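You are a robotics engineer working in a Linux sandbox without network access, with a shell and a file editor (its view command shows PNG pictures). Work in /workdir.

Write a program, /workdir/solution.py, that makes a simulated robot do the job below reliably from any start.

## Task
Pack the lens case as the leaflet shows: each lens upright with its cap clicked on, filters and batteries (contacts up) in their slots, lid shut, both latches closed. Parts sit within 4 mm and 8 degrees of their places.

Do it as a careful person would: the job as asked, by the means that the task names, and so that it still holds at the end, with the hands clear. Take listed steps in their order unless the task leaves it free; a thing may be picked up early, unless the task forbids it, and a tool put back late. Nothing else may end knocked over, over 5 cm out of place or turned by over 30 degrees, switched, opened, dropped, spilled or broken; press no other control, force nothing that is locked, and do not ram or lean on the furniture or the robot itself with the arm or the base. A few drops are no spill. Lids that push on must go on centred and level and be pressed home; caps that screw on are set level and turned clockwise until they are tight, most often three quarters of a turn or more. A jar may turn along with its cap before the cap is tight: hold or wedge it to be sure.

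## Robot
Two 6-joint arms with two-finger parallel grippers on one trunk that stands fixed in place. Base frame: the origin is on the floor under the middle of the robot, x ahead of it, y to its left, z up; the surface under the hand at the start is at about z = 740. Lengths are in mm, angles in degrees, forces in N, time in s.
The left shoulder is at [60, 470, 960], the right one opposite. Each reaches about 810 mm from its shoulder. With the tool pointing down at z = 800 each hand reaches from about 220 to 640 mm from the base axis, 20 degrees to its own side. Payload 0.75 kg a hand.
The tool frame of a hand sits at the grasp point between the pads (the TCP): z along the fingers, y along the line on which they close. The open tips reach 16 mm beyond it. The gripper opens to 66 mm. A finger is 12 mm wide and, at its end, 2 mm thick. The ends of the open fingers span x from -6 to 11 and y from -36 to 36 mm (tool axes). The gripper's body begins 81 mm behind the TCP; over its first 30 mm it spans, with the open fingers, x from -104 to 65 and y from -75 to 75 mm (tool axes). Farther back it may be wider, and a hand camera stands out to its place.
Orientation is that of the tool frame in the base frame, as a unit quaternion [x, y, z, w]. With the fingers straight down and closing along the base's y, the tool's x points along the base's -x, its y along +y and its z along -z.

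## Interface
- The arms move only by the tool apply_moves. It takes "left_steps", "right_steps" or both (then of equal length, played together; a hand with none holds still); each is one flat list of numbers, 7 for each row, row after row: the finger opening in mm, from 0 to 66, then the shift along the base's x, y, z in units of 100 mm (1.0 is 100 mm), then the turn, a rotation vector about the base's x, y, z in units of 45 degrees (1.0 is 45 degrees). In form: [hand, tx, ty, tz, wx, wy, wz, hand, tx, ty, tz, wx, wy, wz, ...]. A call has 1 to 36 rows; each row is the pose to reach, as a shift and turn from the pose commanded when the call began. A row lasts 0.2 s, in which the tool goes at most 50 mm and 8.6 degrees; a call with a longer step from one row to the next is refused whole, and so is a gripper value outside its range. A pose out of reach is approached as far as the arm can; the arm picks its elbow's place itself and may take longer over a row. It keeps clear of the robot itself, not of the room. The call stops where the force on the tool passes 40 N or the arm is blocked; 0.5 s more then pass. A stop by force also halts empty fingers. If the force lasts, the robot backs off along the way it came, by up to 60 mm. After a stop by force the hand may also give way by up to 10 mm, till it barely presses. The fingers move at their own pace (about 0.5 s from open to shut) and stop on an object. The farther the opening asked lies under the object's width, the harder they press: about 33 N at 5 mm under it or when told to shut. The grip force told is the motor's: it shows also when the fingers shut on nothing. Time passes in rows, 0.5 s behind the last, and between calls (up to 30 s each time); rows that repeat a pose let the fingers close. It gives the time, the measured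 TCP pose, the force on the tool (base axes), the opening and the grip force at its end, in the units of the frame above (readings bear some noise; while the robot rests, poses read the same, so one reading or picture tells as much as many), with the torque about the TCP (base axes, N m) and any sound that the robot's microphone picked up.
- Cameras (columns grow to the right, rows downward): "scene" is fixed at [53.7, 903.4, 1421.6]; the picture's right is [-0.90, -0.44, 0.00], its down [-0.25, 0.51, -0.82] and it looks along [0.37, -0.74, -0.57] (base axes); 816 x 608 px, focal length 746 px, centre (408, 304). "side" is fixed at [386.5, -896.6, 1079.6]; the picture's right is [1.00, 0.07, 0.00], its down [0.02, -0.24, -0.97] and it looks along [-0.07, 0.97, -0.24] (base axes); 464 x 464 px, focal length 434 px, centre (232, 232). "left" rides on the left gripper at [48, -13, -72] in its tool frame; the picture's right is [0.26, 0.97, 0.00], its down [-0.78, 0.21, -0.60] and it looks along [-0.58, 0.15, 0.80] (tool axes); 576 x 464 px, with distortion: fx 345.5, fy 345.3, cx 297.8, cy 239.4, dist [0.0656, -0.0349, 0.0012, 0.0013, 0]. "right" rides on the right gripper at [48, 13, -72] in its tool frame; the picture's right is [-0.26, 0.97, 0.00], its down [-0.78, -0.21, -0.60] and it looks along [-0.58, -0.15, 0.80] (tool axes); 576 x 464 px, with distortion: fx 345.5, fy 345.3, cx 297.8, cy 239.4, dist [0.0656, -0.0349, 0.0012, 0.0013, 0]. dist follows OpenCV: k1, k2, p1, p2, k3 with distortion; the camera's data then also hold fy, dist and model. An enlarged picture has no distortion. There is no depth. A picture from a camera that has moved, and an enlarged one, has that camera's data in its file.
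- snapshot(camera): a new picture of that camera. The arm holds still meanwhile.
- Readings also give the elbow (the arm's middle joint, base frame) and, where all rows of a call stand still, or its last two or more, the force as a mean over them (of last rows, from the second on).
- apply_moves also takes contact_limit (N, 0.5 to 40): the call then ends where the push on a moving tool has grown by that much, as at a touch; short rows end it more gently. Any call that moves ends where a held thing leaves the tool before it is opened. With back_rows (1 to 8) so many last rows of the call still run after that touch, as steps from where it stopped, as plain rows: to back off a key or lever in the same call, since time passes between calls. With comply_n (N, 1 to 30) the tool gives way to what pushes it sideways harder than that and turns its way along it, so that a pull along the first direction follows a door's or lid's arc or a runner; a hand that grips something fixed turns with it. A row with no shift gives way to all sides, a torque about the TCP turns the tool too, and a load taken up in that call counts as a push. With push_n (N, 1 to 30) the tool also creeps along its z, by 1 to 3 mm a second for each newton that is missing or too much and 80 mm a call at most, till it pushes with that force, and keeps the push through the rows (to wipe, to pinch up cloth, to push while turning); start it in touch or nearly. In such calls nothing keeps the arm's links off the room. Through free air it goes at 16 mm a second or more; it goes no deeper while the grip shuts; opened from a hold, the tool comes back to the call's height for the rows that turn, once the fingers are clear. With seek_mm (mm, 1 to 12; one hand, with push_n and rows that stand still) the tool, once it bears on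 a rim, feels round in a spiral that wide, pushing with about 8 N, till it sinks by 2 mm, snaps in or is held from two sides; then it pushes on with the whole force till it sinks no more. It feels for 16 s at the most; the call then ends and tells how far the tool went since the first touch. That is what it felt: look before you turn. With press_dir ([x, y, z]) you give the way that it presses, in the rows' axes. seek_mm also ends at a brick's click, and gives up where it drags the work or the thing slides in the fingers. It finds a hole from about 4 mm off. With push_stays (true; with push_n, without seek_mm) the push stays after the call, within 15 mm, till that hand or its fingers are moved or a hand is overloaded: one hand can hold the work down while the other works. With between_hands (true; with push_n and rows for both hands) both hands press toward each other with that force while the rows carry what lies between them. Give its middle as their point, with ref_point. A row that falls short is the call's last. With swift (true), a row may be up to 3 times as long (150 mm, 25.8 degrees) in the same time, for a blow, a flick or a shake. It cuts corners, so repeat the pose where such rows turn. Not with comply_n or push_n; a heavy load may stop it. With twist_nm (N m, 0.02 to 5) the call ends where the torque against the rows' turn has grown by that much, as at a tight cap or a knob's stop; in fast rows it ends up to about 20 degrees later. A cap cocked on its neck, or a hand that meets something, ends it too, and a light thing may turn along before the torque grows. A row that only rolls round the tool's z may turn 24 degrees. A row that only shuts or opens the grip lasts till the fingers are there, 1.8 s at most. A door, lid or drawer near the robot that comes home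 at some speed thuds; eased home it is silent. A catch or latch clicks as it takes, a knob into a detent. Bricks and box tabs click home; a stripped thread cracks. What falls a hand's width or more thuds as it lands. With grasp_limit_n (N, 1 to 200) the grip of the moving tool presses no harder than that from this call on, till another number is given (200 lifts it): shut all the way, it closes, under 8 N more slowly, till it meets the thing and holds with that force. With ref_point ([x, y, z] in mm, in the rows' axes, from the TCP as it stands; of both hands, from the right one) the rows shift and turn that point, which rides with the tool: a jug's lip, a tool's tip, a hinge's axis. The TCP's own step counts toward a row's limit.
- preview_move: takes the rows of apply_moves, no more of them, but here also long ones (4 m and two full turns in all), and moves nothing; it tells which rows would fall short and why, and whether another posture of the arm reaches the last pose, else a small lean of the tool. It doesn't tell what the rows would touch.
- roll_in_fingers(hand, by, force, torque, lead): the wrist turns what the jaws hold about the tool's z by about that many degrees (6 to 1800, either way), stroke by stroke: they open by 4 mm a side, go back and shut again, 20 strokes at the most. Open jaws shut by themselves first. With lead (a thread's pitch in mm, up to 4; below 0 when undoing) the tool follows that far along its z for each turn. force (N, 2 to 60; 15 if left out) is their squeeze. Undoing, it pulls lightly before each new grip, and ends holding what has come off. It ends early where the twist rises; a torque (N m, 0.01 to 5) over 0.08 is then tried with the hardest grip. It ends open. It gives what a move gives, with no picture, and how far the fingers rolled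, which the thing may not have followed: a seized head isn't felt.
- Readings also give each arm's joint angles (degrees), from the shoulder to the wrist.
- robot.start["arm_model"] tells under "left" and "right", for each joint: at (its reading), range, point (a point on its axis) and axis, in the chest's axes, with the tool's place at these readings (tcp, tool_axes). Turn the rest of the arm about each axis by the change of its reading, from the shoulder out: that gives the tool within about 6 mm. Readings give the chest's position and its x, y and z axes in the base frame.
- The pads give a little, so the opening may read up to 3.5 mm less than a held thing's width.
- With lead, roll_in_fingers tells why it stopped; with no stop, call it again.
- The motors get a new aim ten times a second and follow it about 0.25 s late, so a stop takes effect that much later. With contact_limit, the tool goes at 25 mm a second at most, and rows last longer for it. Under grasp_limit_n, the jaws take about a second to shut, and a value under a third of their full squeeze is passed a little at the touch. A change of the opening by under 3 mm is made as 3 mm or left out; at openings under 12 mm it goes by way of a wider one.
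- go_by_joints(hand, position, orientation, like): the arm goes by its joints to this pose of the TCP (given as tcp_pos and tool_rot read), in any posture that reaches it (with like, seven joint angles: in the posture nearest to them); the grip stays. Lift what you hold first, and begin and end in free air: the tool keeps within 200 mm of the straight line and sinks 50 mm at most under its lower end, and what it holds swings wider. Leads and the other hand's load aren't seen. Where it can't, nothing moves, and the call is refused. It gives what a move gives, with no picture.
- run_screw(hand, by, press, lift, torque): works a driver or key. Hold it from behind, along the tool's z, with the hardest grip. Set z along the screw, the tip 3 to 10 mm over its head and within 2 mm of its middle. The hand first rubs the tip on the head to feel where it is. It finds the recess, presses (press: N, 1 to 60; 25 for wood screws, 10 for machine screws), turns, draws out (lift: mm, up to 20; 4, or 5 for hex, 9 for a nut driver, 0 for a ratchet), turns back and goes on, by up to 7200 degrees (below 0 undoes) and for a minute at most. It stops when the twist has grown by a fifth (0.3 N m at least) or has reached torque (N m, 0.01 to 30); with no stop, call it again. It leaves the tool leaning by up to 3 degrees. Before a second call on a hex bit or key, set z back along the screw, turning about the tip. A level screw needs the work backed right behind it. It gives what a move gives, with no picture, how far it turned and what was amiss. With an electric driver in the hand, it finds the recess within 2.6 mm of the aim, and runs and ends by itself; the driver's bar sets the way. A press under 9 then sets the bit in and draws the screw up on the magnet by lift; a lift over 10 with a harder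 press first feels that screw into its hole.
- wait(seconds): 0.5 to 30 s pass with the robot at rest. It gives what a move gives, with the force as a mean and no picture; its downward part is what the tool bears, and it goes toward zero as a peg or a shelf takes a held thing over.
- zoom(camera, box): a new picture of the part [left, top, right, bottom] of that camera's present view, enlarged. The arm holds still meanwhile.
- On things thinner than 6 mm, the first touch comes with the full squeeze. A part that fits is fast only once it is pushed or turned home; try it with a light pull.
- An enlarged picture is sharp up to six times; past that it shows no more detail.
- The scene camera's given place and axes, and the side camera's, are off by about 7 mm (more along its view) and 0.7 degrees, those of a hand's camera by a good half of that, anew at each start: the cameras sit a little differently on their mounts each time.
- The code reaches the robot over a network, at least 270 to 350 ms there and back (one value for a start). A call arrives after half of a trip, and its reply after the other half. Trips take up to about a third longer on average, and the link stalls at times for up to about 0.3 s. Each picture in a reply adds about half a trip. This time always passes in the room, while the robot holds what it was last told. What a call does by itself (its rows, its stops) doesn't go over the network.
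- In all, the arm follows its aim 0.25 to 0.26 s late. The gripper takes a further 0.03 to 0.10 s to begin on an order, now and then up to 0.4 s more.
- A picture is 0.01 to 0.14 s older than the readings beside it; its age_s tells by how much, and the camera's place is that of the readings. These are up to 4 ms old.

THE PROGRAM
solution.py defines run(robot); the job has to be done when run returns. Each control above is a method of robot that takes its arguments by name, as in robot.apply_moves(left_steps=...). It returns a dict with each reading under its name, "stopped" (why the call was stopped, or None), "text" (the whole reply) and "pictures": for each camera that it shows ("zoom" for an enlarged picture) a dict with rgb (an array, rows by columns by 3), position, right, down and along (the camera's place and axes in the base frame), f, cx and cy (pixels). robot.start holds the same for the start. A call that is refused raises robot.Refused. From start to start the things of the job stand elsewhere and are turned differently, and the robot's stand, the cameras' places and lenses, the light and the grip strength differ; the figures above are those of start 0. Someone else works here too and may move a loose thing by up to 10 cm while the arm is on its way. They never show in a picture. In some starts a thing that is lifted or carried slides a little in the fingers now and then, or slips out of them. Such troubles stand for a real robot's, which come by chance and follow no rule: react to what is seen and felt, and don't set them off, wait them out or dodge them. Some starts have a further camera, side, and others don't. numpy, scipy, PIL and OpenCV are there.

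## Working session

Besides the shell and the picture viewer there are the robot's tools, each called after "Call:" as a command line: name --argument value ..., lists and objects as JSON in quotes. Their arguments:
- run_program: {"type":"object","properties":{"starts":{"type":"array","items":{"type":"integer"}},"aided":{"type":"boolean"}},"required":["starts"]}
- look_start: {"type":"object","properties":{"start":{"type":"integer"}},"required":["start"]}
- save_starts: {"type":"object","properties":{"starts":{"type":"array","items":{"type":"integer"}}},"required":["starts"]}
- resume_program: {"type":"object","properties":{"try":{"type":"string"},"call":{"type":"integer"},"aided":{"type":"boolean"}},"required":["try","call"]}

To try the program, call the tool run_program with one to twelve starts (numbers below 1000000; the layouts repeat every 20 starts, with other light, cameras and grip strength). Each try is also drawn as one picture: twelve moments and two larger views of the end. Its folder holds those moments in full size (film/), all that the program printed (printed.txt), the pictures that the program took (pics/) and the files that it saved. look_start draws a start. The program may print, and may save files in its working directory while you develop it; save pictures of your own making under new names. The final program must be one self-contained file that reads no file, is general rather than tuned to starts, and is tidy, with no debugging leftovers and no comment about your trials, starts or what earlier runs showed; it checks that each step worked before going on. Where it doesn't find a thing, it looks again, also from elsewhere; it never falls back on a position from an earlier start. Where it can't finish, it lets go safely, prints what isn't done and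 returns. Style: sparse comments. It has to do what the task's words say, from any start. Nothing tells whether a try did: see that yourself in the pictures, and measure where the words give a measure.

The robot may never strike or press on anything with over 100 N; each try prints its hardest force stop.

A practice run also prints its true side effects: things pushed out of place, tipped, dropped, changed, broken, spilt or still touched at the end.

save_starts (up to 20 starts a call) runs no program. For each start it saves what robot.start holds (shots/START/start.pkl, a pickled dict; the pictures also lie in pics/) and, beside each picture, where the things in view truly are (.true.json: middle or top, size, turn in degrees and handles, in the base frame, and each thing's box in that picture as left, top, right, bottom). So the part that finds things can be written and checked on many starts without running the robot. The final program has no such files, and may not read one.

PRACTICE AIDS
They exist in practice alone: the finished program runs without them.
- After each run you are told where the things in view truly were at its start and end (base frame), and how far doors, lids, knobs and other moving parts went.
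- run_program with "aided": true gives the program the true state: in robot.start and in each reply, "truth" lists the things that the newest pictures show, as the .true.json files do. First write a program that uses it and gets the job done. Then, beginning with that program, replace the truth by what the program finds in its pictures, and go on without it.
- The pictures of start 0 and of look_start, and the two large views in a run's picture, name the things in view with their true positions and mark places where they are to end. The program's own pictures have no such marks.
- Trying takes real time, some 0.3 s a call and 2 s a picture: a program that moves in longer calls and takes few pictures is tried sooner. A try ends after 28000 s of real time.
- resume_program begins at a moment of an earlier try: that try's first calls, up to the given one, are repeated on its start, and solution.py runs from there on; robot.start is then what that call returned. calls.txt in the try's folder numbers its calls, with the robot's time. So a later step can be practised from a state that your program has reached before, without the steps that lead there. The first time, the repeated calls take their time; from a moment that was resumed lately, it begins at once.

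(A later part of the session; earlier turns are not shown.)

View /workdir/tmp/m.png

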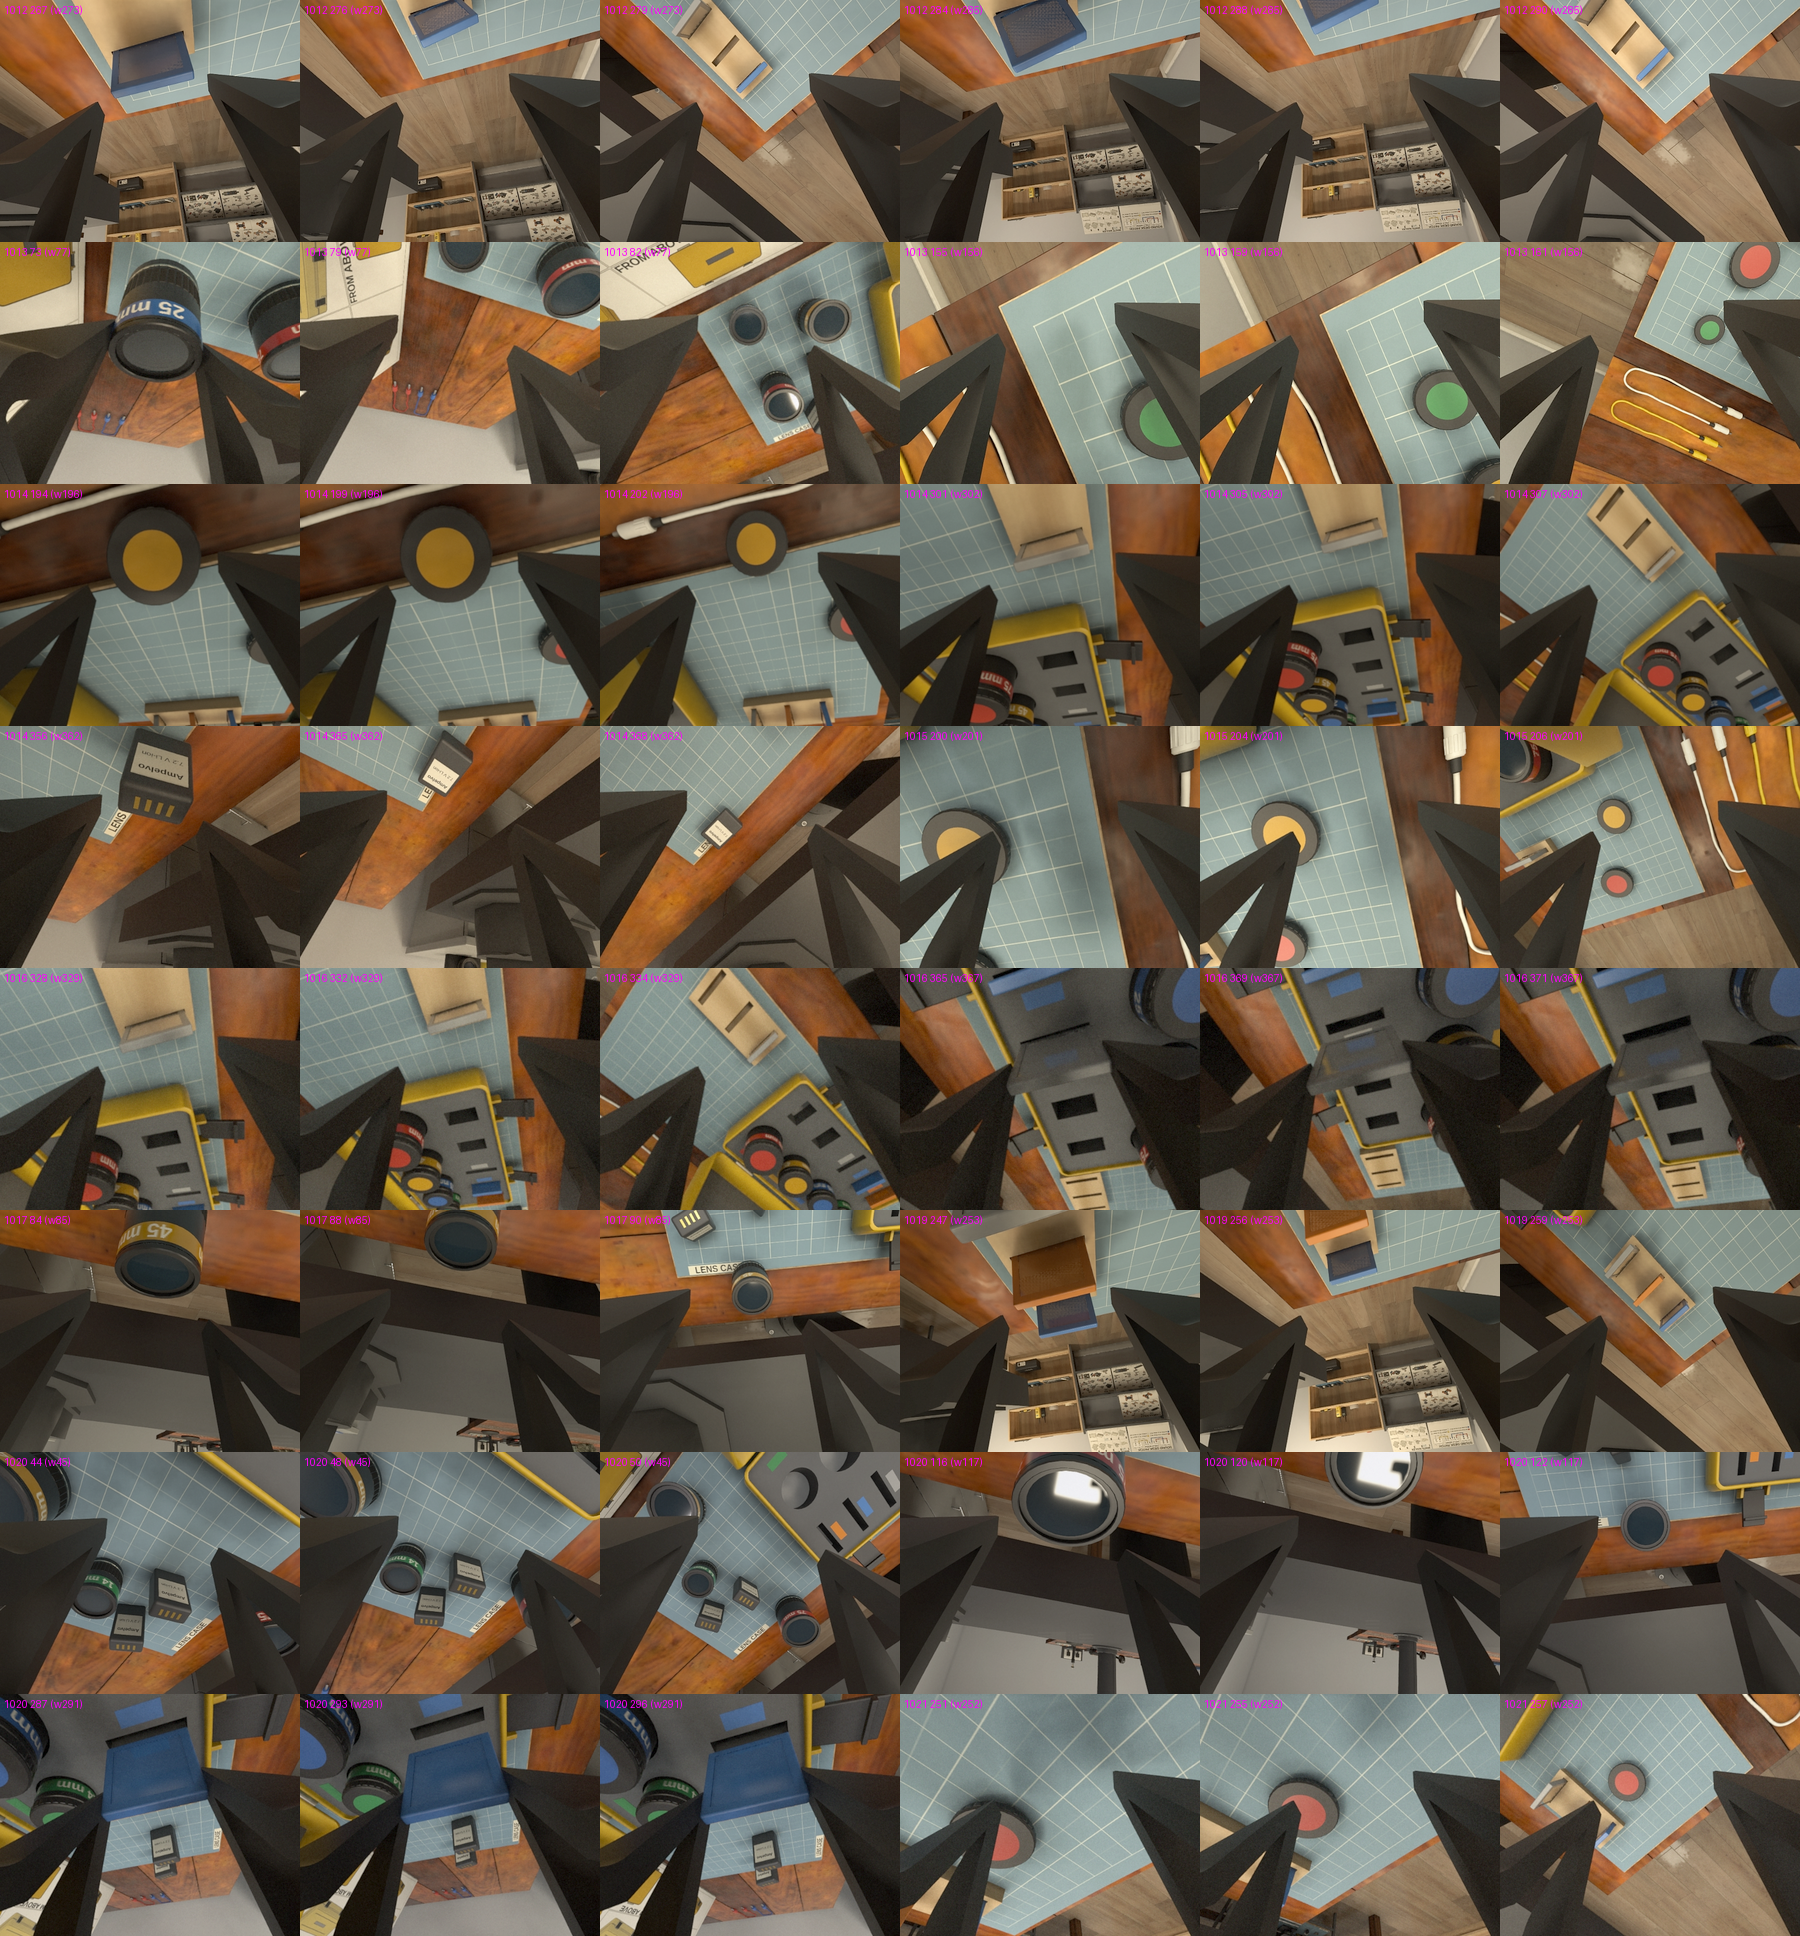

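```bash
cd /workdir; sed -n 1,30p solution.py; grep -n "^class \|^def " solution.py | wc -l; sed -n 1560,1960p solution.py
```

```text
"""Packs the lens case: lenses, caps, filters and batteries, then the lid and the latches.

The hand cameras fit edge models of the mat, the case and the parts; the same fits calibrate each arm as it works.
Lengths are in mm, angles in degrees, forces in N.
"""
import cv2
import numpy as np
from collections import namedtuple
from contextlib import suppress
from itertools import product
from scipy.linalg import block_diag
from scipy.spatial.transform import Rotation

UP = np.array([0.0, 0.0, 1.0])


def unit(v):
    v = np.asarray(v, float)
    return v / (np.linalg.norm(v, axis=-1, keepdims=True) + 1e-12)


def rot(v):
    """Rotation matrix of a rotation vector in radians."""
    x, y, z = v
    a = (x * x + y * y + z * z) ** 0.5
    K = np.array([[0, -z, y], [z, 0, -x], [-y, x, 0]], float)
    if a < 1e-9:
        return np.eye(3) + K
    return np.eye(3) + np.sin(a) / a * K + (1 - np.cos(a)) / (a * a) * K @ K

93
        raise Setback("the open case was not found")

    def use(self, *hands):
        """Parks any other hand that is still over the work."""
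        for other in [hand for hand in self.busy[::-1] if hand not in hands]:
            self.travel(other, pose(tool_rot(0, 10, 180), (-80, 420 * other.sign, 260)))
            self.busy.remove(other)
        self.busy += [hand for hand in hands if hand not in self.busy]

    def travel(self, hand, T, *skip, fine=False):
        """Goes to T over everything; a fine approach ends from above and teaches the arm its error there."""
        body = finger_points(hand.width)[::2]
        hanging = np.zeros((0, 3))
        if self.carried is not None and hand.load:
            shape = self.carried.kind.solid.points(15)
            body = np.vstack([body, carry(self.held, shape)])
            hanging = shape - np.linalg.norm(self.held[:3, 3] - PINCH) * UP
        if not hand.synced or hand.chain.slack(hand.q) < 3.5:
            hand.jump(np.clip(hand.q, *(hand.chain.range + (6, -6)).T))
        others = [solid for other in self.busy if other is not hand for solid in other.solids()]
        try:
            down = hand.descent(T) if fine else [hand.joints(T, hand.calib.joints(T))]
            path = route(hand, down[0], self.room(*skip, extra=others), self.room(extra=[UNSEEN] + others),
                         lambda at: np.vstack([carry(at, body), carry(at, PINCH) + hanging]))
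        except Setback:
            self.barred.append(T)
            raise
        hand.follow(np.vstack([path[:-1], down]), fine=fine)
        if fine:
            hand.adapt()

    def look(self, hand, spread=0.7):
        """Takes a picture, and by it corrects the hand's pose, the case's and those of the parts nearby."""
        view = hand.picture()
        expected, cov = hand.calib.expect(hand.q)
        if self.carried is not None:
            self.carried.T = hand.T @ self.held
        fix = self.place_view(view, expected, cov, spread)
        self.astray = fix.share < 0.4
        view.score = 0 if self.astray else fix.score
        if view.score > 30:
            hand.calib.learn(hand.q, fix.camera, fix.info)
            self.shift_case(fix.case)
        view.T = hand.T @ hand.calib.mount
        white = mat_colour(view, self.case, self.solids())
        if white is not None or hand not in self.white:
            self.white[hand] = np.array([-0.1, -0.08, 4.8]) if white is None else white
        view.maps = colour_maps(view, self.white[hand], self.case)
        if self.carried is not None:
            self.measure_held(hand, view)
        for part in self.parts:
            if part.T is not None and part is not self.carried and self.lid == LID_OPEN and (not part.packed or self.bare(part)):
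                self.check(part, view)
        return view

    def place_view(self, view, expected, cov, spread):
        """Tracks the camera; where the case does not match, it may have been moved a little or far."""
        def attempt(case, spread, screens):
            view.T = expected
            return track(view, cov, case, spread, screens, self.lid == LID_OPEN)

        best = attempt(self.case, spread, self.screens())
        if best.share < 0.65:
            others = [attempt(self.case, 5.0, self.screens())]
            view.T = expected
            seen = find_case(view, 0.0)
            if seen is not None:
                others.append(attempt(shifted(seen, -seen[2, 3] * UP), 4.0, self.screens()[:1]))
            better = [fix for fix in others if fix.share > best.share + 0.15 and fix.score > best.score + 15]
            best = max(better, key=lambda fix: fix.score, default=best)
        return best

    def find_case_again(self):
        for y in (0, 90, -90):
            if self.astray:
                self.view_of(carry(self.case, (30, y, FOAM)), 280)

    def shift_case(self, case):
        if apart(case, self.case) > 5:
            self.onward = {}
        for part in self.parts:
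            if part.T is not None and np.all(np.abs(carry(inv(self.case), part.T[:3, 3])[:2]) < CASE):
                part.T = case @ inv(self.case) @ part.T
        self.case = case

    def bare(self, part):
        """Whether a part is a lens with no cap on or near it."""
        if part.kind.family != "lens":
            return False
        cap = self.partner(part)
        return cap.T is not None and np.linalg.norm(cap.T[:3, 3] - part.T[:3, 3]) > 80

    def check(self, part, view):
        """Follows a part that shows well in a picture, or gives it up as gone."""
        p = part.T[:3, 3]
        if np.linalg.norm(p - view.eye) > 270 or not view.inside(view.project(p), -40):
            return
        level = angle_between(levelled(part.kind, part.T), part.T) < 1
        seen = either_way(part.kind, [view], part.T, FLAT if level else LOOSE, self.solids(part))
        part.match = seen.edges
        if seen.sight > 0.3 and seen.edges > 0.52 + 0.12 * part.packed:
            part.T = seen.T
        elif seen.sight > 0.6 and seen.edges < 0.35:
            part.lose()

    def take(self, hand, part, width):
        """Notes a part as held; the pads have centred and squared it."""
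        held = inv(hand.T) @ part.T
        R = held[:3, :3]
        across = unit(Y - R[1, 2] * R[:, 2]) if part.kind.round else max(np.vstack([R.T, -R.T]), key=lambda a: a[1])
        self.held = self.anchor = pose(rot(np.cross(across, Y)) @ R, held[:3, 3] * (1, 0, 1))
        self.carried, self.width, self.play = part, width, 1.0
        part.packed, hand.load = False, part.kind.mass

    def measure_held(self, hand, view):
        """The carried part's pose in the fingers; only a clearly better match shows that it has slid or swung."""
        part, tool = self.carried, hand.T
        pinch, axis, before = carry(tool, PINCH), tool[:3, 1], tool @ self.anchor
        axes = block_diag(tool[:3, :3], tool[:3, :3])
        still = axes @ np.diag(self.play * np.array([1, 0.6, 1, 1, 1, 1])) ** 2 @ axes.T
        slips = np.array([[0, 0, 2, 0, 0, 0], 3 * np.r_[np.radians(np.cross(axis, before[:3, 3] - pinch)), axis]])
        level, solids = np.r_[unit(np.cross(axis, UP)), 0, 0, 0], [FOAM_SOLID.moved(self.case)]

        def moved(swing, slide, aside=0):
            turn = pose(rot(np.radians(swing) * axis), pinch - slide * UP + aside * level[:3]) @ pose(None, -pinch)
            cov = still + slips.T @ slips + 2 * bool(aside) * np.outer(level, level)
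            seen = Sighting(part.kind, [view], turn @ before, cov, solids, 10)
            seen.score -= 0.07 + 0.001 * apart(seen.T, before)
            return seen

        near = [(swing, slide) for slide in (0, 3, 6, -3) for swing in (0, 5, -5, 10, -10)]
        aside = [(0, slide, way) for slide in (-3, 1, 5, 9, 13) for way in (-6, -2, 2, 6)]
        far = [(swing, slide) for slide in (-8, 0, 5, 10, 15) for swing in (0, 18, -18, 28, -28, 40, -40, 60, -60)]
        best = unmoved = either_way(part.kind, [view], before, still, solids, 3 + 4 * self.play)
        for enough, moves in ((0.85, near), (0.6, aside), (0.55, far)):
            if best.edges < enough:
                best = max([best] + [moved(*move) for move in moves], key=lambda seen: seen.score)
        part.match = best.edges
        if best.edges > 0.4:
            self.held = inv(tool) @ best.T
            if best is not unmoved or self.play > 0.3 or angle_between(best.T, before) > 90:
                self.anchor, self.play = self.held, 0.3
        part.T = tool @ self.held

    def view_of(self, point, distance, other_eye=None):
        """A picture of a point, by the hand at work if that can get one well, else by the one on that side."""
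        room = self.room(extra=[UNSEEN])
        hands = sorted(self.hands, key=lambda h: -h.sign * point[1] - 170 * (h in self.busy))
        for hand in hands if self.carried is None else self.busy[:1]:
            aim = (0, -0.26, 1) if self.carried is None else (0.42, -0.33, 1)
            T = vantage(hand, point, distance * unit(aim), room, self.screens()[:2], other_eye=other_eye)
            if T is not None:
                try:
                    self.use(hand)
                    self.travel(hand, T)
                except Setback:
                    continue
                return self.look(hand)
        return None

    def seats(self, part):
        """The places in the case that a part belongs in."""
        kind = part.kind
        if kind.family == "cap":
            lens = self.partner(part)
            return [Place(pose(None, carry(lens.T, (lens.kind.half[2] + 4) * UP)))] if lens.packed else []
        if kind.family == "lens":
            spots = [pose(None, (LENS_ROW, LENS_HOLES[kind.colour][0], 0))]
        else:
            spots = [pose(rz(90), (SLOT_ROW, y, 0))
                     for y in ([FILTER_SLOTS[kind.colour]] if kind.family == "filter" else BATTERY_SLOTS)]
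        return self.free(part, [Place(shifted(self.case @ T, (FLOOR + kind.half[2]) * UP), FOAM - FLOOR) for T in spots])

    def slots(self, part):
        """All slots that a filter can stand in."""
        if part.kind.family != "filter":
            return []
        return self.free(part, [Place(pose(rz(90), (RACK_ROW, y, 27)), 12) for y in RACK_SLOTS] + [
            Place(self.case @ pose(rz(90), (SLOT_ROW, y, FLOOR + 25)), FOAM - FLOOR) for y in FILTER_SLOTS.values()])

    def free(self, part, places):
        others = [p.solid for p in self.parts if p.T is not None and p is not part]
        return [place for place in places if all(s.distance(place.T[:3, 3]) > 0 for s in others)]

    def partner(self, part):
        """A cap's lens, or a lens's cap."""
        return next(p for p in self.parts if p.kind.round and p is not part and p.kind.colour == part.kind.colour)

    def in_holes(self, part, views):
        """Sightings of a part in the slots and seats, and stuck in the one by which it was lost."""
        found = []
        for place in self.slots(part) + self.seats(part) * (part.last is not None):
            found.append(either_way(part.kind, views, place.T, FLAT, self.solids()))
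            found[-1].score += 0.08
            if part.last is not None and np.linalg.norm((place.T[:3, 3] - part.last)[:2]) < 15:
                for rise in np.arange(0, place.depth + 7, 6):
                    found.append(Sighting(part.kind, views, shifted(place.T, rise * UP), STUCK, self.solids(), 14))
        return found

    def identify(self, views, grid):
        """Looks for all lost parts in the views and gives those that are found."""
        lost = [part for part in self.parts if part.T is None]
        hints = [seen for part in lost for seen in self.in_holes(part, views)]
        tops = [carry(p.T, grid_over(np.array([[-15, -15], [16, 16]]), self.case) * (1, 1, 0) + p.kind.half[2] * UP)
                for p in self.parts if p.packed and p.kind.round]
        grid = np.vstack([grid[LEAFLET.distance(grid) > 10]] + tops)
        for seen in identify([part.kind for part in lost], views, grid, self.case, self.solids(), hints, self.errors):
            next(part for part in lost if part.kind is seen.kind and part.T is None).T = seen.T
        return [part for part in lost if part.T is not None]

    def survey(self):
        views = [self.view_of(np.array([*spot, 20.0]), 290) for spot in SURVEY]
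        grid = grid_over(AREA, self.case)
        self.identify([view for view in views if view is not None], grid[grid[:, 2] < FOAM])

    def search(self, part):
        """Looks for a lost part, first round where it was and then farther and farther off."""
        spots = [np.array([*spot, 20.0]) for spot in FURTHER + SURVEY[::-1]]
        if part.last is not None:
            at = np.array([*np.clip(part.last[:2], AREA[0] + 30, AREA[1] - 90), 20.0])
            spots = [at, at - 40 * X] + sorted(spots, key=lambda spot: np.linalg.norm(spot - at))
        views = []
        for spot in spots:
            view = self.view_of(spot + np.append(self.rng.uniform(-15, 15, 2), 0), 270)
            if view is None:
                continue
            views = views[-4:] + [view]
            grid = grid_over(AREA, self.case)
            for found in self.identify(views, grid[view.inside(view.project(grid))]):
                if found.T is not None:
                    views += self.verify(found, views[-1])
            if part.T is not None:
                return
        raise Setback("it was not found")

    def verify(self, part, first):
        """A second look, close by and from another side, which a false find does not stand; gives the new views."""
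        T, part.T = part.T, None
        view = self.view_of(T[:3, 3], 215, first.eye)
        if view is None:
            part.T = T
            return []
        both = [first, view]
        seen = [either_way(part.kind, both, T, cov, self.solids()) for cov in (FLAT, STUCK)]
        best = seen[1] if seen[1].score > seen[0].score + 0.07 else seen[0]
        if best.edges < 0.7:
            best = max(best, shaken(resting(part.kind, both, T, self.case, self.solids()), both, self.case, self.solids()),
                       key=lambda s: s.score)
        close = Sighting(part.kind, [view], best.T, FLAT / 100, self.solids(), 3)
        if close.sight < 0.25 or close.edges > 0.55:
            part.T = best.T
        else:
            self.errors.append((part.kind, T[:3, 3]))
        return [view]


GAP = 5.0
SQUEEZE = {"lens": 200, "cap": 22, "filter": 22, "battery": 28}


def offset(kind, T, goal):
    """How far a part is off a pose: sideways, upwards and in degrees."""
    d = T[:3, 3] - goal[:3, 3]
    if kind.round:
        turn = np.degrees(np.arccos(np.clip(T[:3, 2] @ goal[:3, 2], -1, 1)))
    else:
        turn = min(angle_between(T, other) for other in goal @ symmetries(kind))
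    return np.hypot(*d[:2]), d[2], turn


class Packer(Bench):
    """Takes the parts to their seats."""

    def pack(self, part):
        trouble, part.failed, self.barred = "it does not sit right", [], []
        self.errors = [error for error in self.errors if error[0] is not part.kind]
        is_cap, squarings = part.kind.family == "cap", 0
        for _ in range(12):
            if len(part.failed) > 5 or is_cap and not self.seats(part):
                break
            try:
                if self.carried is None:
                    self.locate(part)
                    if self.is_home(part) and (not is_cap or self.click_on(part)):
                        part.packed = True
                        return
                    if is_cap and squarings < 2 and self.is_askew(part):
                        squarings += 1
                        self.square(part)
                        continue
                    squarings = 0
                    self.pick(part)
                self.put(part)
            except Setback as setback:
                trouble = setback
                self.recover()
        self.let_go()
        raise Setback(trouble)

    def locate(self, part):
        """Finds the part, and any other that has gone from its place and may be in the way."""
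        for other in self.parts:
            if other is not part and other.T is None and other.last is not None and not other.sought:
                other.sought = True
                with suppress(Setback):
                    self.search(other)
        if part.T is None:
            self.search(part)

    def is_home(self, part):
        limits = (2.6, 2.5, 6.5) if part.kind.family == "cap" else (3.2, 3.0, 6.5)
        offsets = [offset(part.kind, part.T, seat.T) for seat in self.seats(part)]
        return any(np.all(np.less(off, limits)) and off[1] > -5 for off in offsets)

    def is_askew(self, cap):
        """Whether a cap lies on its lens so that the open fingers get round both."""
        limits = (min(12, OPEN - 2 * cap.kind.half[0] - 1), 5, 20)
        return any(np.all(np.abs(offset(cap.kind, cap.T, seat.T)) < limits) for seat in self.seats(cap))

    def stops(self, part, near, tilts=()):
        """Free places to set a part down on the way, upright or lying, or at the tilts from which it drops upright."""
        kind, room = part.kind, Room(self.solids(part))
        size = np.sort(kind.half)[-1]
        grid = grid_over(MAT + [[35], [-35]], self.case, 15.0)
        grid = grid[np.argsort(np.linalg.norm(grid - near, axis=1))]
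        spots = []
        for p in grid[grid[:, 2] == 0]:
            if len(spots) < 8 and all(np.linalg.norm(p - other) > 65 for other in spots) \
                    and room.gap(p + np.outer([10, 50, 150], UP), 70) > size + 22:
                spots.append(p)
        turns = {"lens": rests(kind)[0].tolist() + rests(kind)[-1][::2].tolist(), "cap": [np.eye(3)],
                 "filter": rests(kind)[1][::2], "battery": [R for k in (0, -2, -1) for R in rests(kind)[k][::2]]}
        places = [Place(pose(R, p + np.abs(R[2]) @ kind.half * UP)) for p in spots for R in map(np.array, turns[kind.family])]
        for rest, tilt, heading in product(places[:4], tilts, range(0, 360, 45)):
            R = rz(heading) @ ry(tilt) @ rz(-heading)
            places.append(Place(pose(R, lowered(kind, R, rest.T[:3, 3], self.case)), rest=rest))
        if kind.family == "cap":
            places.append(Place(self.case @ pose(None, (SLOT_ROW, -5, FOAM + kind.half[2]))))
        return places + [slot for slot in self.slots(part) if np.linalg.norm(slot.T[:3, 3] - near) > 5]

    def plan(self, part, options):
        """The cost of the way on from each place and grip, by the plainest stops that any of the options allows."""
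        room, seats = self.room(part), self.seats(part)
        if not seats:
            raise Setback("its seat is not ready")
        for tilts in [None, ()] + [(20, 40)] * (part.kind.family == "cap"):
            stops = [] if tilts is None else self.stops(part, part.T[:3, 3], tilts)
            from_place, from_grip = prospects(self.hands, part.kind, seats, stops, room, part.grips)
            if any(key in from_grip for key in options):
                break
        return from_place, from_grip

    def choose_grip(self, part):
        """The best hand and grip to begin with, and the tool's pose; those that have failed come last."""
        for spare in (1, 0):
            options = holds(self.hands, part.kind, part.T, self.room(part), part.grips, spare)
            if options:
                self.onward, from_grip = self.plan(part, options)
                costs = {key: options[key][0] + from_grip[key] + 2 * (key[0] not in self.busy) + 4 * part.failed.count(key)
                         for key in options if key in from_grip}
                if costs:
                    key = min(costs, key=costs.get)
                    return *key, options[key][1]
        part.lose()
        part.failed += [None] * 2
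        raise Setback("no hand can bring it to its seat")

    def pick(self, part):
        hand, grip, tool = self.choose_grip(part)
        planned, tries = part.T, len(part.failed)
        part.failed.append((hand, grip))
        tips = carry(tool, finger_points(grip.opening))[:, 2].min()
        hover = carry(planned, part.kind.hull)[:, 2].max() + GAP - tips
        lookouts = [shifted(tool, height * UP) for height in np.linspace(hover, max(hover, 82 - tips), 5)]
        lookouts[1:] = [T for T in lookouts[1:] if posture(hand, shifted(T, 22 * UP)) is not None and hand.shows(T, planned[:3, 3])]
        self.use(hand)
        hand.fingers(grip.opening)
        self.travel(hand, lookouts[-1], fine=True)
        for tolerance in (1.2, 1.2, 1.5, 1.8, np.inf):
            self.look(hand)
            if part.T is None or part.match < 0.6 - 0.08 * (tries + (part.kind.family == "lens")):
                self.miss(part, planned, "it is not where it was taken to be")
            if np.any(np.abs(offset(part.kind, part.T, planned)) > 8):
                raise Setback("it lies otherwise than planned for")
            if any(other.T is None and other.last is not None and not other.sought for other in self.parts):
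                raise Setback("something near it has moved")
            grasp = shifted(part.T @ inv(planned) @ tool, 1.5 * (part.kind.family == "cap" and self.is_askew(part)) * UP)
            miss = hand.T[:3, 3] - grasp[:3, 3] - hover * UP
            if np.hypot(*miss[:2]) < tolerance and abs(miss[2]) < 2.5 * tolerance:
                break
            hand.hop(shifted(grasp, hover * UP))
        hand.move(grasp, speed=8, fine=True)
        if np.linalg.norm(hand.T[:3, 3] - grasp[:3, 3]) > 4.5:
            raise Setback("the fingers did not get round it")
        hand.fingers(0, SQUEEZE[part.kind.family])
        if not -5 < hand.width - grip.width < 2.5:
            self.miss(part, planned, "the fingers did not close on it")
        self.take(hand, part, grip.width)
        hand.move(shifted(hand.T, 50 * UP), speed=12)
        part.failed.pop()
        self.look(hand)
```

```bash
cd /workdir && sed -n 1960,2318p solution.py
```

```text
        self.look(hand)

    def miss(self, part, T, why):
        self.errors.append((part.kind, T[:3, 3]))
        part.lose()
        raise Setback(why)

    def destination(self, hand, part):
        """The best place for the part as it really lies in the fingers, and the part's pose there."""
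        grip, room = Grip(inv(self.held), self.width), self.room()
        for places in (lambda: self.onward, lambda: self.plan(part, [])[0], lambda: self.drops(part)):
            self.onward, ways = places(), []
            for place in sorted(self.onward, key=self.onward.get):
                if ways and self.onward[place] > min(way[0] for way in ways) - 4:
                    break
                for cost, tool in holds([hand], part.kind, place.T, room, [grip], 0).values():
                    ways.append((cost + self.onward[place], place, tool @ self.held))
            if ways:
                return min(ways, key=lambda way: way[0])[1:]
        part.failed += [None] * 3
        raise Setback("there is nowhere to put it")

    def drops(self, part):
        """Places to be rid of a part, at need from a little above the mat, with their costs."""
        places = self.stops(part, part.T[:3, 3], (20, 40) * (part.kind.family == "cap"))
        return {Place(shifted(place.T, height * UP), place.depth, place.rest): height + angle_between(place.T, place.rest.T) / 10
                for place in places for height in (0, 6, 12)[:1 if place.depth else 3]}

    def put(self, part):
        hand, kind = self.busy[0], part.kind
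        self.find_case_again()
        if kind.family == "cap" and part.tried:
            part.tried = False
            self.measure_lens(self.partner(part))
        place, final = self.destination(hand, part)
        turn, lift = inv(place.T) @ final, (place.depth + GAP) * UP
        self.travel(hand, shifted(final @ inv(self.held), lift + (25 if kind.family == "cap" else 10) * UP), fine=True)
        exact = self.hollows(part, place)
        part.tried = bool(exact)
        for tolerance in np.array([0.6, 0.6, 0.65, 0.7, 0.8, 0.9, 1.1, 1.3, 1.5]) * (
                4 if not exact else 1 if kind.family == "cap" else 1.3):
            self.look(hand)
            if angle_between(part.T, final) > 15:
                raise Setback("it has turned in the fingers")
            if exact:
                exact = self.hollows(part, place)
                if not exact or self.astray:
                    self.onward = {}
                    raise Setback("its seat has moved")
                final = exact[0].T @ turn
            error = difference(part.T, shifted(final, lift))
            foot = error[:3] - np.cross(np.radians(error[3:]), kind.half[2] * UP)
            if np.hypot(*foot[:2]) < tolerance and max(abs(foot[2]), *np.abs(error[3:])) < 2 + tolerance:
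                break
            hand.hop(shifted(final @ inv(self.held), lift))
        else:
            raise Setback("the hand does not come to rest over its place")
        self.link.heard, self.play = "", 2.0
        self.lower(hand, final @ inv(self.held), place.depth)
        self.release(hand)
        final = final if place.rest is place else place.rest.T
        part.T, part.snapped = final, "snap" in self.link.heard
        hand.move(shifted(hand.T, 42 * UP))
        self.confirm(part, final, self.look(hand))

    def hollows(self, part, place):
        """The seats and slots that are at a place, as they are known now."""
        return [p for p in self.seats(part) + self.slots(part) if np.linalg.norm(p.T[:3, 3] - place.T[:3, 3]) < 10]

    def measure_lens(self, lens):
        """Looks at a seated lens anew, past the cap in the fingers."""
        view = self.view_of(carry(lens.T, lens.kind.half[2] * UP), 170) if lens.packed else None
        if view is not None and lens.packed:
            seen = max((Sighting(lens.kind, [view], shifted(lens.T, d), FLAT, self.solids(lens))
                        for d in circle((0, 0, 0), 2, 6).P), key=lambda s: s.score)
            if seen.edges > 0.55:
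                lens.T = seen.T
            elif seen.sight > 0.5 and seen.edges < 0.35:
                lens.lose()
        if not lens.packed:
            raise Setback("its lens is not in its seat")

    def lower(self, hand, tool, depth):
        """Takes the part down until it stands; where it catches on a rim, the hand feels for the hole."""
        if depth:
            mouth = tool[2, 3] + depth
            hand.move(shifted(tool, (depth - 7) * UP), speed=3)
            if hand.T[2, 3] > mouth - 3.5:
                hand.seek(5)
                if hand.T[2, 3] > mouth - 3.5:
                    raise Setback("it does not go in")
                tool = shifted(hand.T, (tool[2, 3] - hand.T[2, 3]) * UP)
        hand.move(tool, speed=6 if depth else 3)
        hand.load = 0.0
        hand.press(tool, -2.5 * UP, 2)
        if depth and hand.T[2, 3] > tool[2, 3] + 3:
            hand.seek(2)
            if hand.T[2, 3] > tool[2, 3] + 4.5:
                hand.load = self.carried.kind.mass
                raise Setback("it has jammed")

    def release(self, hand):
        hand.load, self.carried = 0.0, None
        hand.fingers(min(OPEN, self.width + 14))

    def confirm(self, part, T, view):
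        """Measures where a part has come to rest."""
        solids = self.solids(part)
        seen = either_way(part.kind, [view], T, PLACED, solids, 12)
        part.T = seen.T if seen.edges > 0.5 else T
        level = np.all(np.abs(offset(part.kind, seen.T, T)[1:]) < (2, 3 if part.kind.round else 10))
        if seen.edges <= 0.5:
            part.lose()
        elif level and part.kind.family != "cap":
            part.T = Sighting(part.kind, [view], shifted(T, (seen.T - T)[:3, 3] * (1, 1, 0)), FLAT, solids).T

    def poise(self, options, opening, room, height, tolerance):
        """Brings a hand to rest above the best of the poses; gives both."""
        for hand in sorted(self.hands, key=lambda h: h not in self.busy):
            T = best_pose(hand, options, opening, room, height + 22)
            if T is not None:
                break
        else:
            raise Setback("no hand can get at it")
        self.use(hand)
        hand.fingers(opening)
        self.travel(hand, shifted(T, height * UP), fine=True)
        for _ in range(4):
            self.look(hand)
            if self.astray:
                raise Setback("the case has moved")
            if np.linalg.norm(hand.T[:2, 3] - T[:2, 3]) < tolerance:
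                break
            hand.hop(shifted(T, height * UP))
        return hand, T

    def square(self, cap):
        """Centres a cap on its lens, which is just as wide, by shutting the fingers lightly on both."""
        lens = self.partner(cap)
        top = carry(lens.T, lens.kind.half[2] * UP)
        off = (cap.T[:3, 3] - top) * (1, 1, 0)
        opening = min(OPEN, 2 * cap.kind.half[0] + np.linalg.norm(off) + 10)
        tools = [tool_at(top + off / 2, tool_rot(heading, tilt, spin))
                 for heading in range(0, 360, 10) for tilt in (10, 20, 30) for spin in (0, 180)]
        options = [(T, 20 * (1 - abs(T[:3, 1] @ unit(off)))) for T in tools if abs(T[:3, 1] @ unit(off)) > 0.7]
        hand, T = self.poise(options, opening, self.room(cap, lens), 22, 1.2)
        hand.move(T, speed=6, fine=True)
        if hand.T[2, 3] > T[2, 3] + 4:
            raise Setback("the fingers did not get round it")
        hand.fingers(0, 14)
        self.width = 2 * cap.kind.half[0]
        self.release(hand)
        hand.move(shifted(hand.T, 50 * UP))
        across = np.outer(T[:3, 1], T[:3, 1])
        cap.T = pose(None, top + off - across @ off + 4 * UP)
        self.confirm(cap, cap.T, self.look(hand))
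        if cap.T is not None:
            lens.T = shifted(lens.T, np.clip(across @ (cap.T[:3, 3] - top), -2, 2))

    def click_on(self, cap):
        """Presses a seated cap with the shut fingertips, harder and harder until it is heard to snap."""
        if cap.snapped:
            return True
        options = [(fingertip(carry(cap.T, 5.5 * UP), tool_rot(heading, tilt, spin)), tilt / 12)
                   for heading in range(0, 360, 20) for tilt in (0, 10, 20, 30, 40) for spin in (0, 180)]
        hand, T = self.poise(options, 0, self.room(cap), GAP, 2.0)
        self.link.heard = ""
        hand.move(T, speed=3)
        cap.snapped = self.press_until(hand, T, -UP, "snap", (12, 17, 22, 26, 30, 34, 38))
        hand.move(T, shifted(T, 35 * UP))
        return cap.snapped

    def press_until(self, hand, T, direction, sound, forces):
        with suppress(Setback):
            for force in forces:
                if sound not in self.link.heard:
                    hand.press(T, force * direction, 2)
        return sound in self.link.heard

    def recover(self):
        """After a setback the hands rise; a part that has left the fingers counts as lost."""
        for hand in self.busy[::-1]:
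            hand.call("wait", seconds=0.5)
            if self.carried is not None and hand.width < self.width - 6:
                self.carried.T = hand.T @ self.held
                self.carried.lose()
                self.carried, hand.load = None, 0.0
            with suppress(Setback):
                if self.carried is None and hand.grip == 0 and hand.width > 3:
                    hand.fingers(min(OPEN, hand.width + 12))
                if hand.T[2, 3] < 130:
                    hand.move(shifted(hand.T, 35 * UP), speed=10)
                if self.carried is None:
                    hand.fingers(OPEN)
                self.look(hand)
        self.find_case_again()

    def let_go(self):
        """Sets down whatever is still in the fingers."""
        if self.carried is not None:
            hand, part = self.busy[0], self.carried
            try:
                self.onward, part.tried = self.drops(part), False
                self.put(part)
            except Setback:
                T = hand.T @ self.held
                drop = T[2, 3] - lowered(part.kind, T[:3, :3], T[:3, 3], self.case)[2]
                hand.play([shifted(hand.aim, -s * drop * UP) for s in np.linspace(0.1, 1, 10)], contact_limit=12)
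                hand.catch()
                self.release(hand)
                part.lose()
                self.recover()

    def inspect(self):
        """Looks the packed parts over once more; any that is not in its seat counts as unpacked."""
        views = [self.view_of(carry(self.case, (-15, y, FOAM)), 230) for y in (60, -60)]
        views = [view for view in views if view is not None]
        for part in self.parts:
            if part.packed and part.kind.family != "lens":
                seen = Sighting(part.kind, views, part.T, PLACED, self.solids(part))
                if seen.sight > 0.3 and (seen.edges < 0.4 or offset(part.kind, seen.T, part.T)[1] > 4):
                    part.lose()


def fork(angle, inset, first_lean=0):
    """The open fingers astride the lid's right wall, in the case's frame; inset is how far they reach in."""
    lean, drop = np.interp(angle, [40, 100], [25, first_lean]), np.interp(angle, [0, 30, 100], [-2.5, 3, 10])
    z = rx(-lean) @ Y
    y = unit(UP - z * z[2])
    tip = (-150, inset + OPEN * max(0, z[2]) - CASE[1], -drop)
    return lid_pose(angle) @ tool_at(tip, np.column_stack([np.cross(y, z), y, z]), TIP - OPEN / 2 * Y)


class Job(Packer):
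    def shut_lid(self):
        """Guides the lid down between the open fingers, so that it cannot fall."""
        hand = self.hands[1]
        self.use(hand)
        hand.fingers(OPEN)
        for lean in (5, -2, -9, -16):
            arc = [self.case @ fork(angle, 13, lean) for angle in np.linspace(LID_OPEN, 8, 20)]
            if all(posture(hand, T) is not None for T in arc):
                break
        self.travel(hand, shifted(arc[0], (-38 - OPEN * max(0, -np.radians(lean))) * self.case[:3, 1]))
        hand.move(arc[0], speed=12)
        self.lid = 0.0
        hand.move(*arc[1:], speed=14)
        hand.move(*[self.case @ fork(0, inset) for inset in (13, -15)], speed=2)
        away = self.case @ fork(0, -50)
        hand.move(away, shifted(away, 50 * UP))

    def lid_is_shut(self):
        self.lid = 0.0
        view = self.view_of(carry(self.case, (RIM + LID) * UP), 220)
        top = carry(self.case, [(x, y, RIM + LID) for x in range(-70, 71, 10) for y in range(-120, 121, 10)])
        top = top[view.sees(top)] if view is not None else []
        if len(top) and np.mean(log_colour(sample(view.img, view.project(top)))[:, 1] < -0.55) > 0.6:
            return True
        self.lid = LID_OPEN
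        return False

    def steady_case(self, hand, keep_off):
        """Presses on the lid, so that the case stays put; gives the pose."""
        options = [(self.case @ fingertip((x, -y * hand.sign, RIM + LID + 2), tool_rot(-heading * hand.sign, tilt, spin)), -y / 20)
                   for x in (20, 50) for y in (40, 20, 0, -20, -40, -70) for heading in (45, 70, 90)
                   for tilt in (25, 35) for spin in (0, 180)]
        T = best_pose(hand, options, 0, self.room(extra=keep_off), 50)
        if T is None:
            raise Setback("no hand can steady the case")
        hand.fingers(0)
        self.travel(hand, shifted(T, 6 * UP), fine=True)
        hand.move(T, speed=5)
        hand.press(T, -25 * UP, 6)
        return T

    def close_latch(self, hand, other):
        """Lifts the latch between the fingers, then pushes it home with their tips while the other hand steadies the case."""
        def at(angle, r, out=0.0):
            return carry(self.case @ latch_pose(hand.side, angle), (-out, 0, r))

        def pinch(angle, tilt):
            return tool_at(at(angle, 35), self.case[:3, :3] @ tool_rot(0, tilt, 180), PINCH - UP)

        def push(angle, back=0.0):
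            return tool_at(at(angle, 44, 2) - (back, 0, 14), self.case[:3, :3] @ tool_rot(0, 20, 180), (-1, 0, 16))

        self.use(other)
        sweep = [shifted(T, h * UP) for T in (pinch(LATCH_OPEN, 20), pinch(30, 0), push(0)) for h in (0, 40, 80)]
        steady = self.steady_case(other, [solid for T in sweep for solid in gripper_solids(T, 50, 8)])
        self.use(hand, other)
        hand.fingers(50)
        self.travel(hand, shifted(pinch(LATCH_OPEN, 20), 18 * UP), hand.side, fine=True)
        self.look(hand)
        hand.hop(shifted(pinch(LATCH_OPEN, 20), 12 * UP))
        self.link.heard = ""
        hand.move(pinch(LATCH_OPEN, 20), speed=8, fine=True)
        hand.fingers(0, 20)
        hand.move(pinch(60, 10), pinch(45, 0), pinch(30, 0), speed=6)
        hand.fingers(45)
        hand.move(shifted(pinch(45, 10), (-10, 0, 28)), shifted(pinch(45, 20), (-35, 0, 20)))
        hand.fingers(0)
        hand.move(push(50, 14), speed=10, fine=True)
        hand.move(*[push(angle) for angle in (40, 25, 10, 0)], speed=5)
        if self.press_until(hand, push(0), self.case[:3, 0], "click", (6, 11, 16, 21, 26, 31, 36)):
            self.latches[hand.side] = 0.0
        hand.move(push(0), push(0, 25), shifted(push(0, 25), 70 * UP), speed=10)
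        other.move(steady, shifted(steady, 30 * UP))

    def repeat(self, step, done, what):
        trouble = "it did not take"
        for _ in range(3):
            try:
                step()
            except Setback as setback:
                trouble = setback
                self.recover()
            if done():
                return
        raise Setback(f"{what}: {trouble}")

    def do(self):
        """Does the job and gives what is left undone."""
        self.start()
        self.survey()
        troubles = {}
        while todo := [part for part in self.parts if not part.packed and part.rounds < 4]:
            part = min(todo, key=lambda part: part.rounds * (part in troubles))
            part.rounds += 1
            try:
                self.pack(part)
                troubles.pop(part, None)
            except Setback as setback:
                troubles[part] = setback
            if all(part.packed for part in self.parts):
                self.inspect()
        if not all(part.packed for part in self.parts):
            return [f"{part.name} is not packed: {troubles.get(part, 'it has left its seat')}"
                    for part in self.parts if not part.packed]
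        self.repeat(self.shut_lid, self.lid_is_shut, "the lid is not shut")
        for hand, other in (self.hands, self.hands[::-1]):
            self.repeat(lambda: self.close_latch(hand, other), lambda: self.latches[hand.side] == 0,
                        f"the {hand.side} latch is not closed")
        return []


def run(robot):
    job = Job(robot)
    try:
        undone = job.do()
    except Exception as trouble:
        undone = [str(trouble)]
    try:
        job.let_go()
        job.use()
    except Setback:
        job.recover()
    if job.lid:
        undone.append("the lid and the latches are open")
    print("Not done: " + "; ".join(undone) if undone else "The case is packed, shut and latched.")
```

```bash
cd /workdir && cmp solution.py runs/036_start1023/solution.py && cmp solution.py runs/034_start1000/solution.py && echo "on disk = version tried in 034 and 036"; cat runs/03[46]_*/printed.txt | sort | uniq -c | cut -c1-120
```

```text
on disk = version tried in 034 and 036
     24 The case is packed, shut and latched.
```

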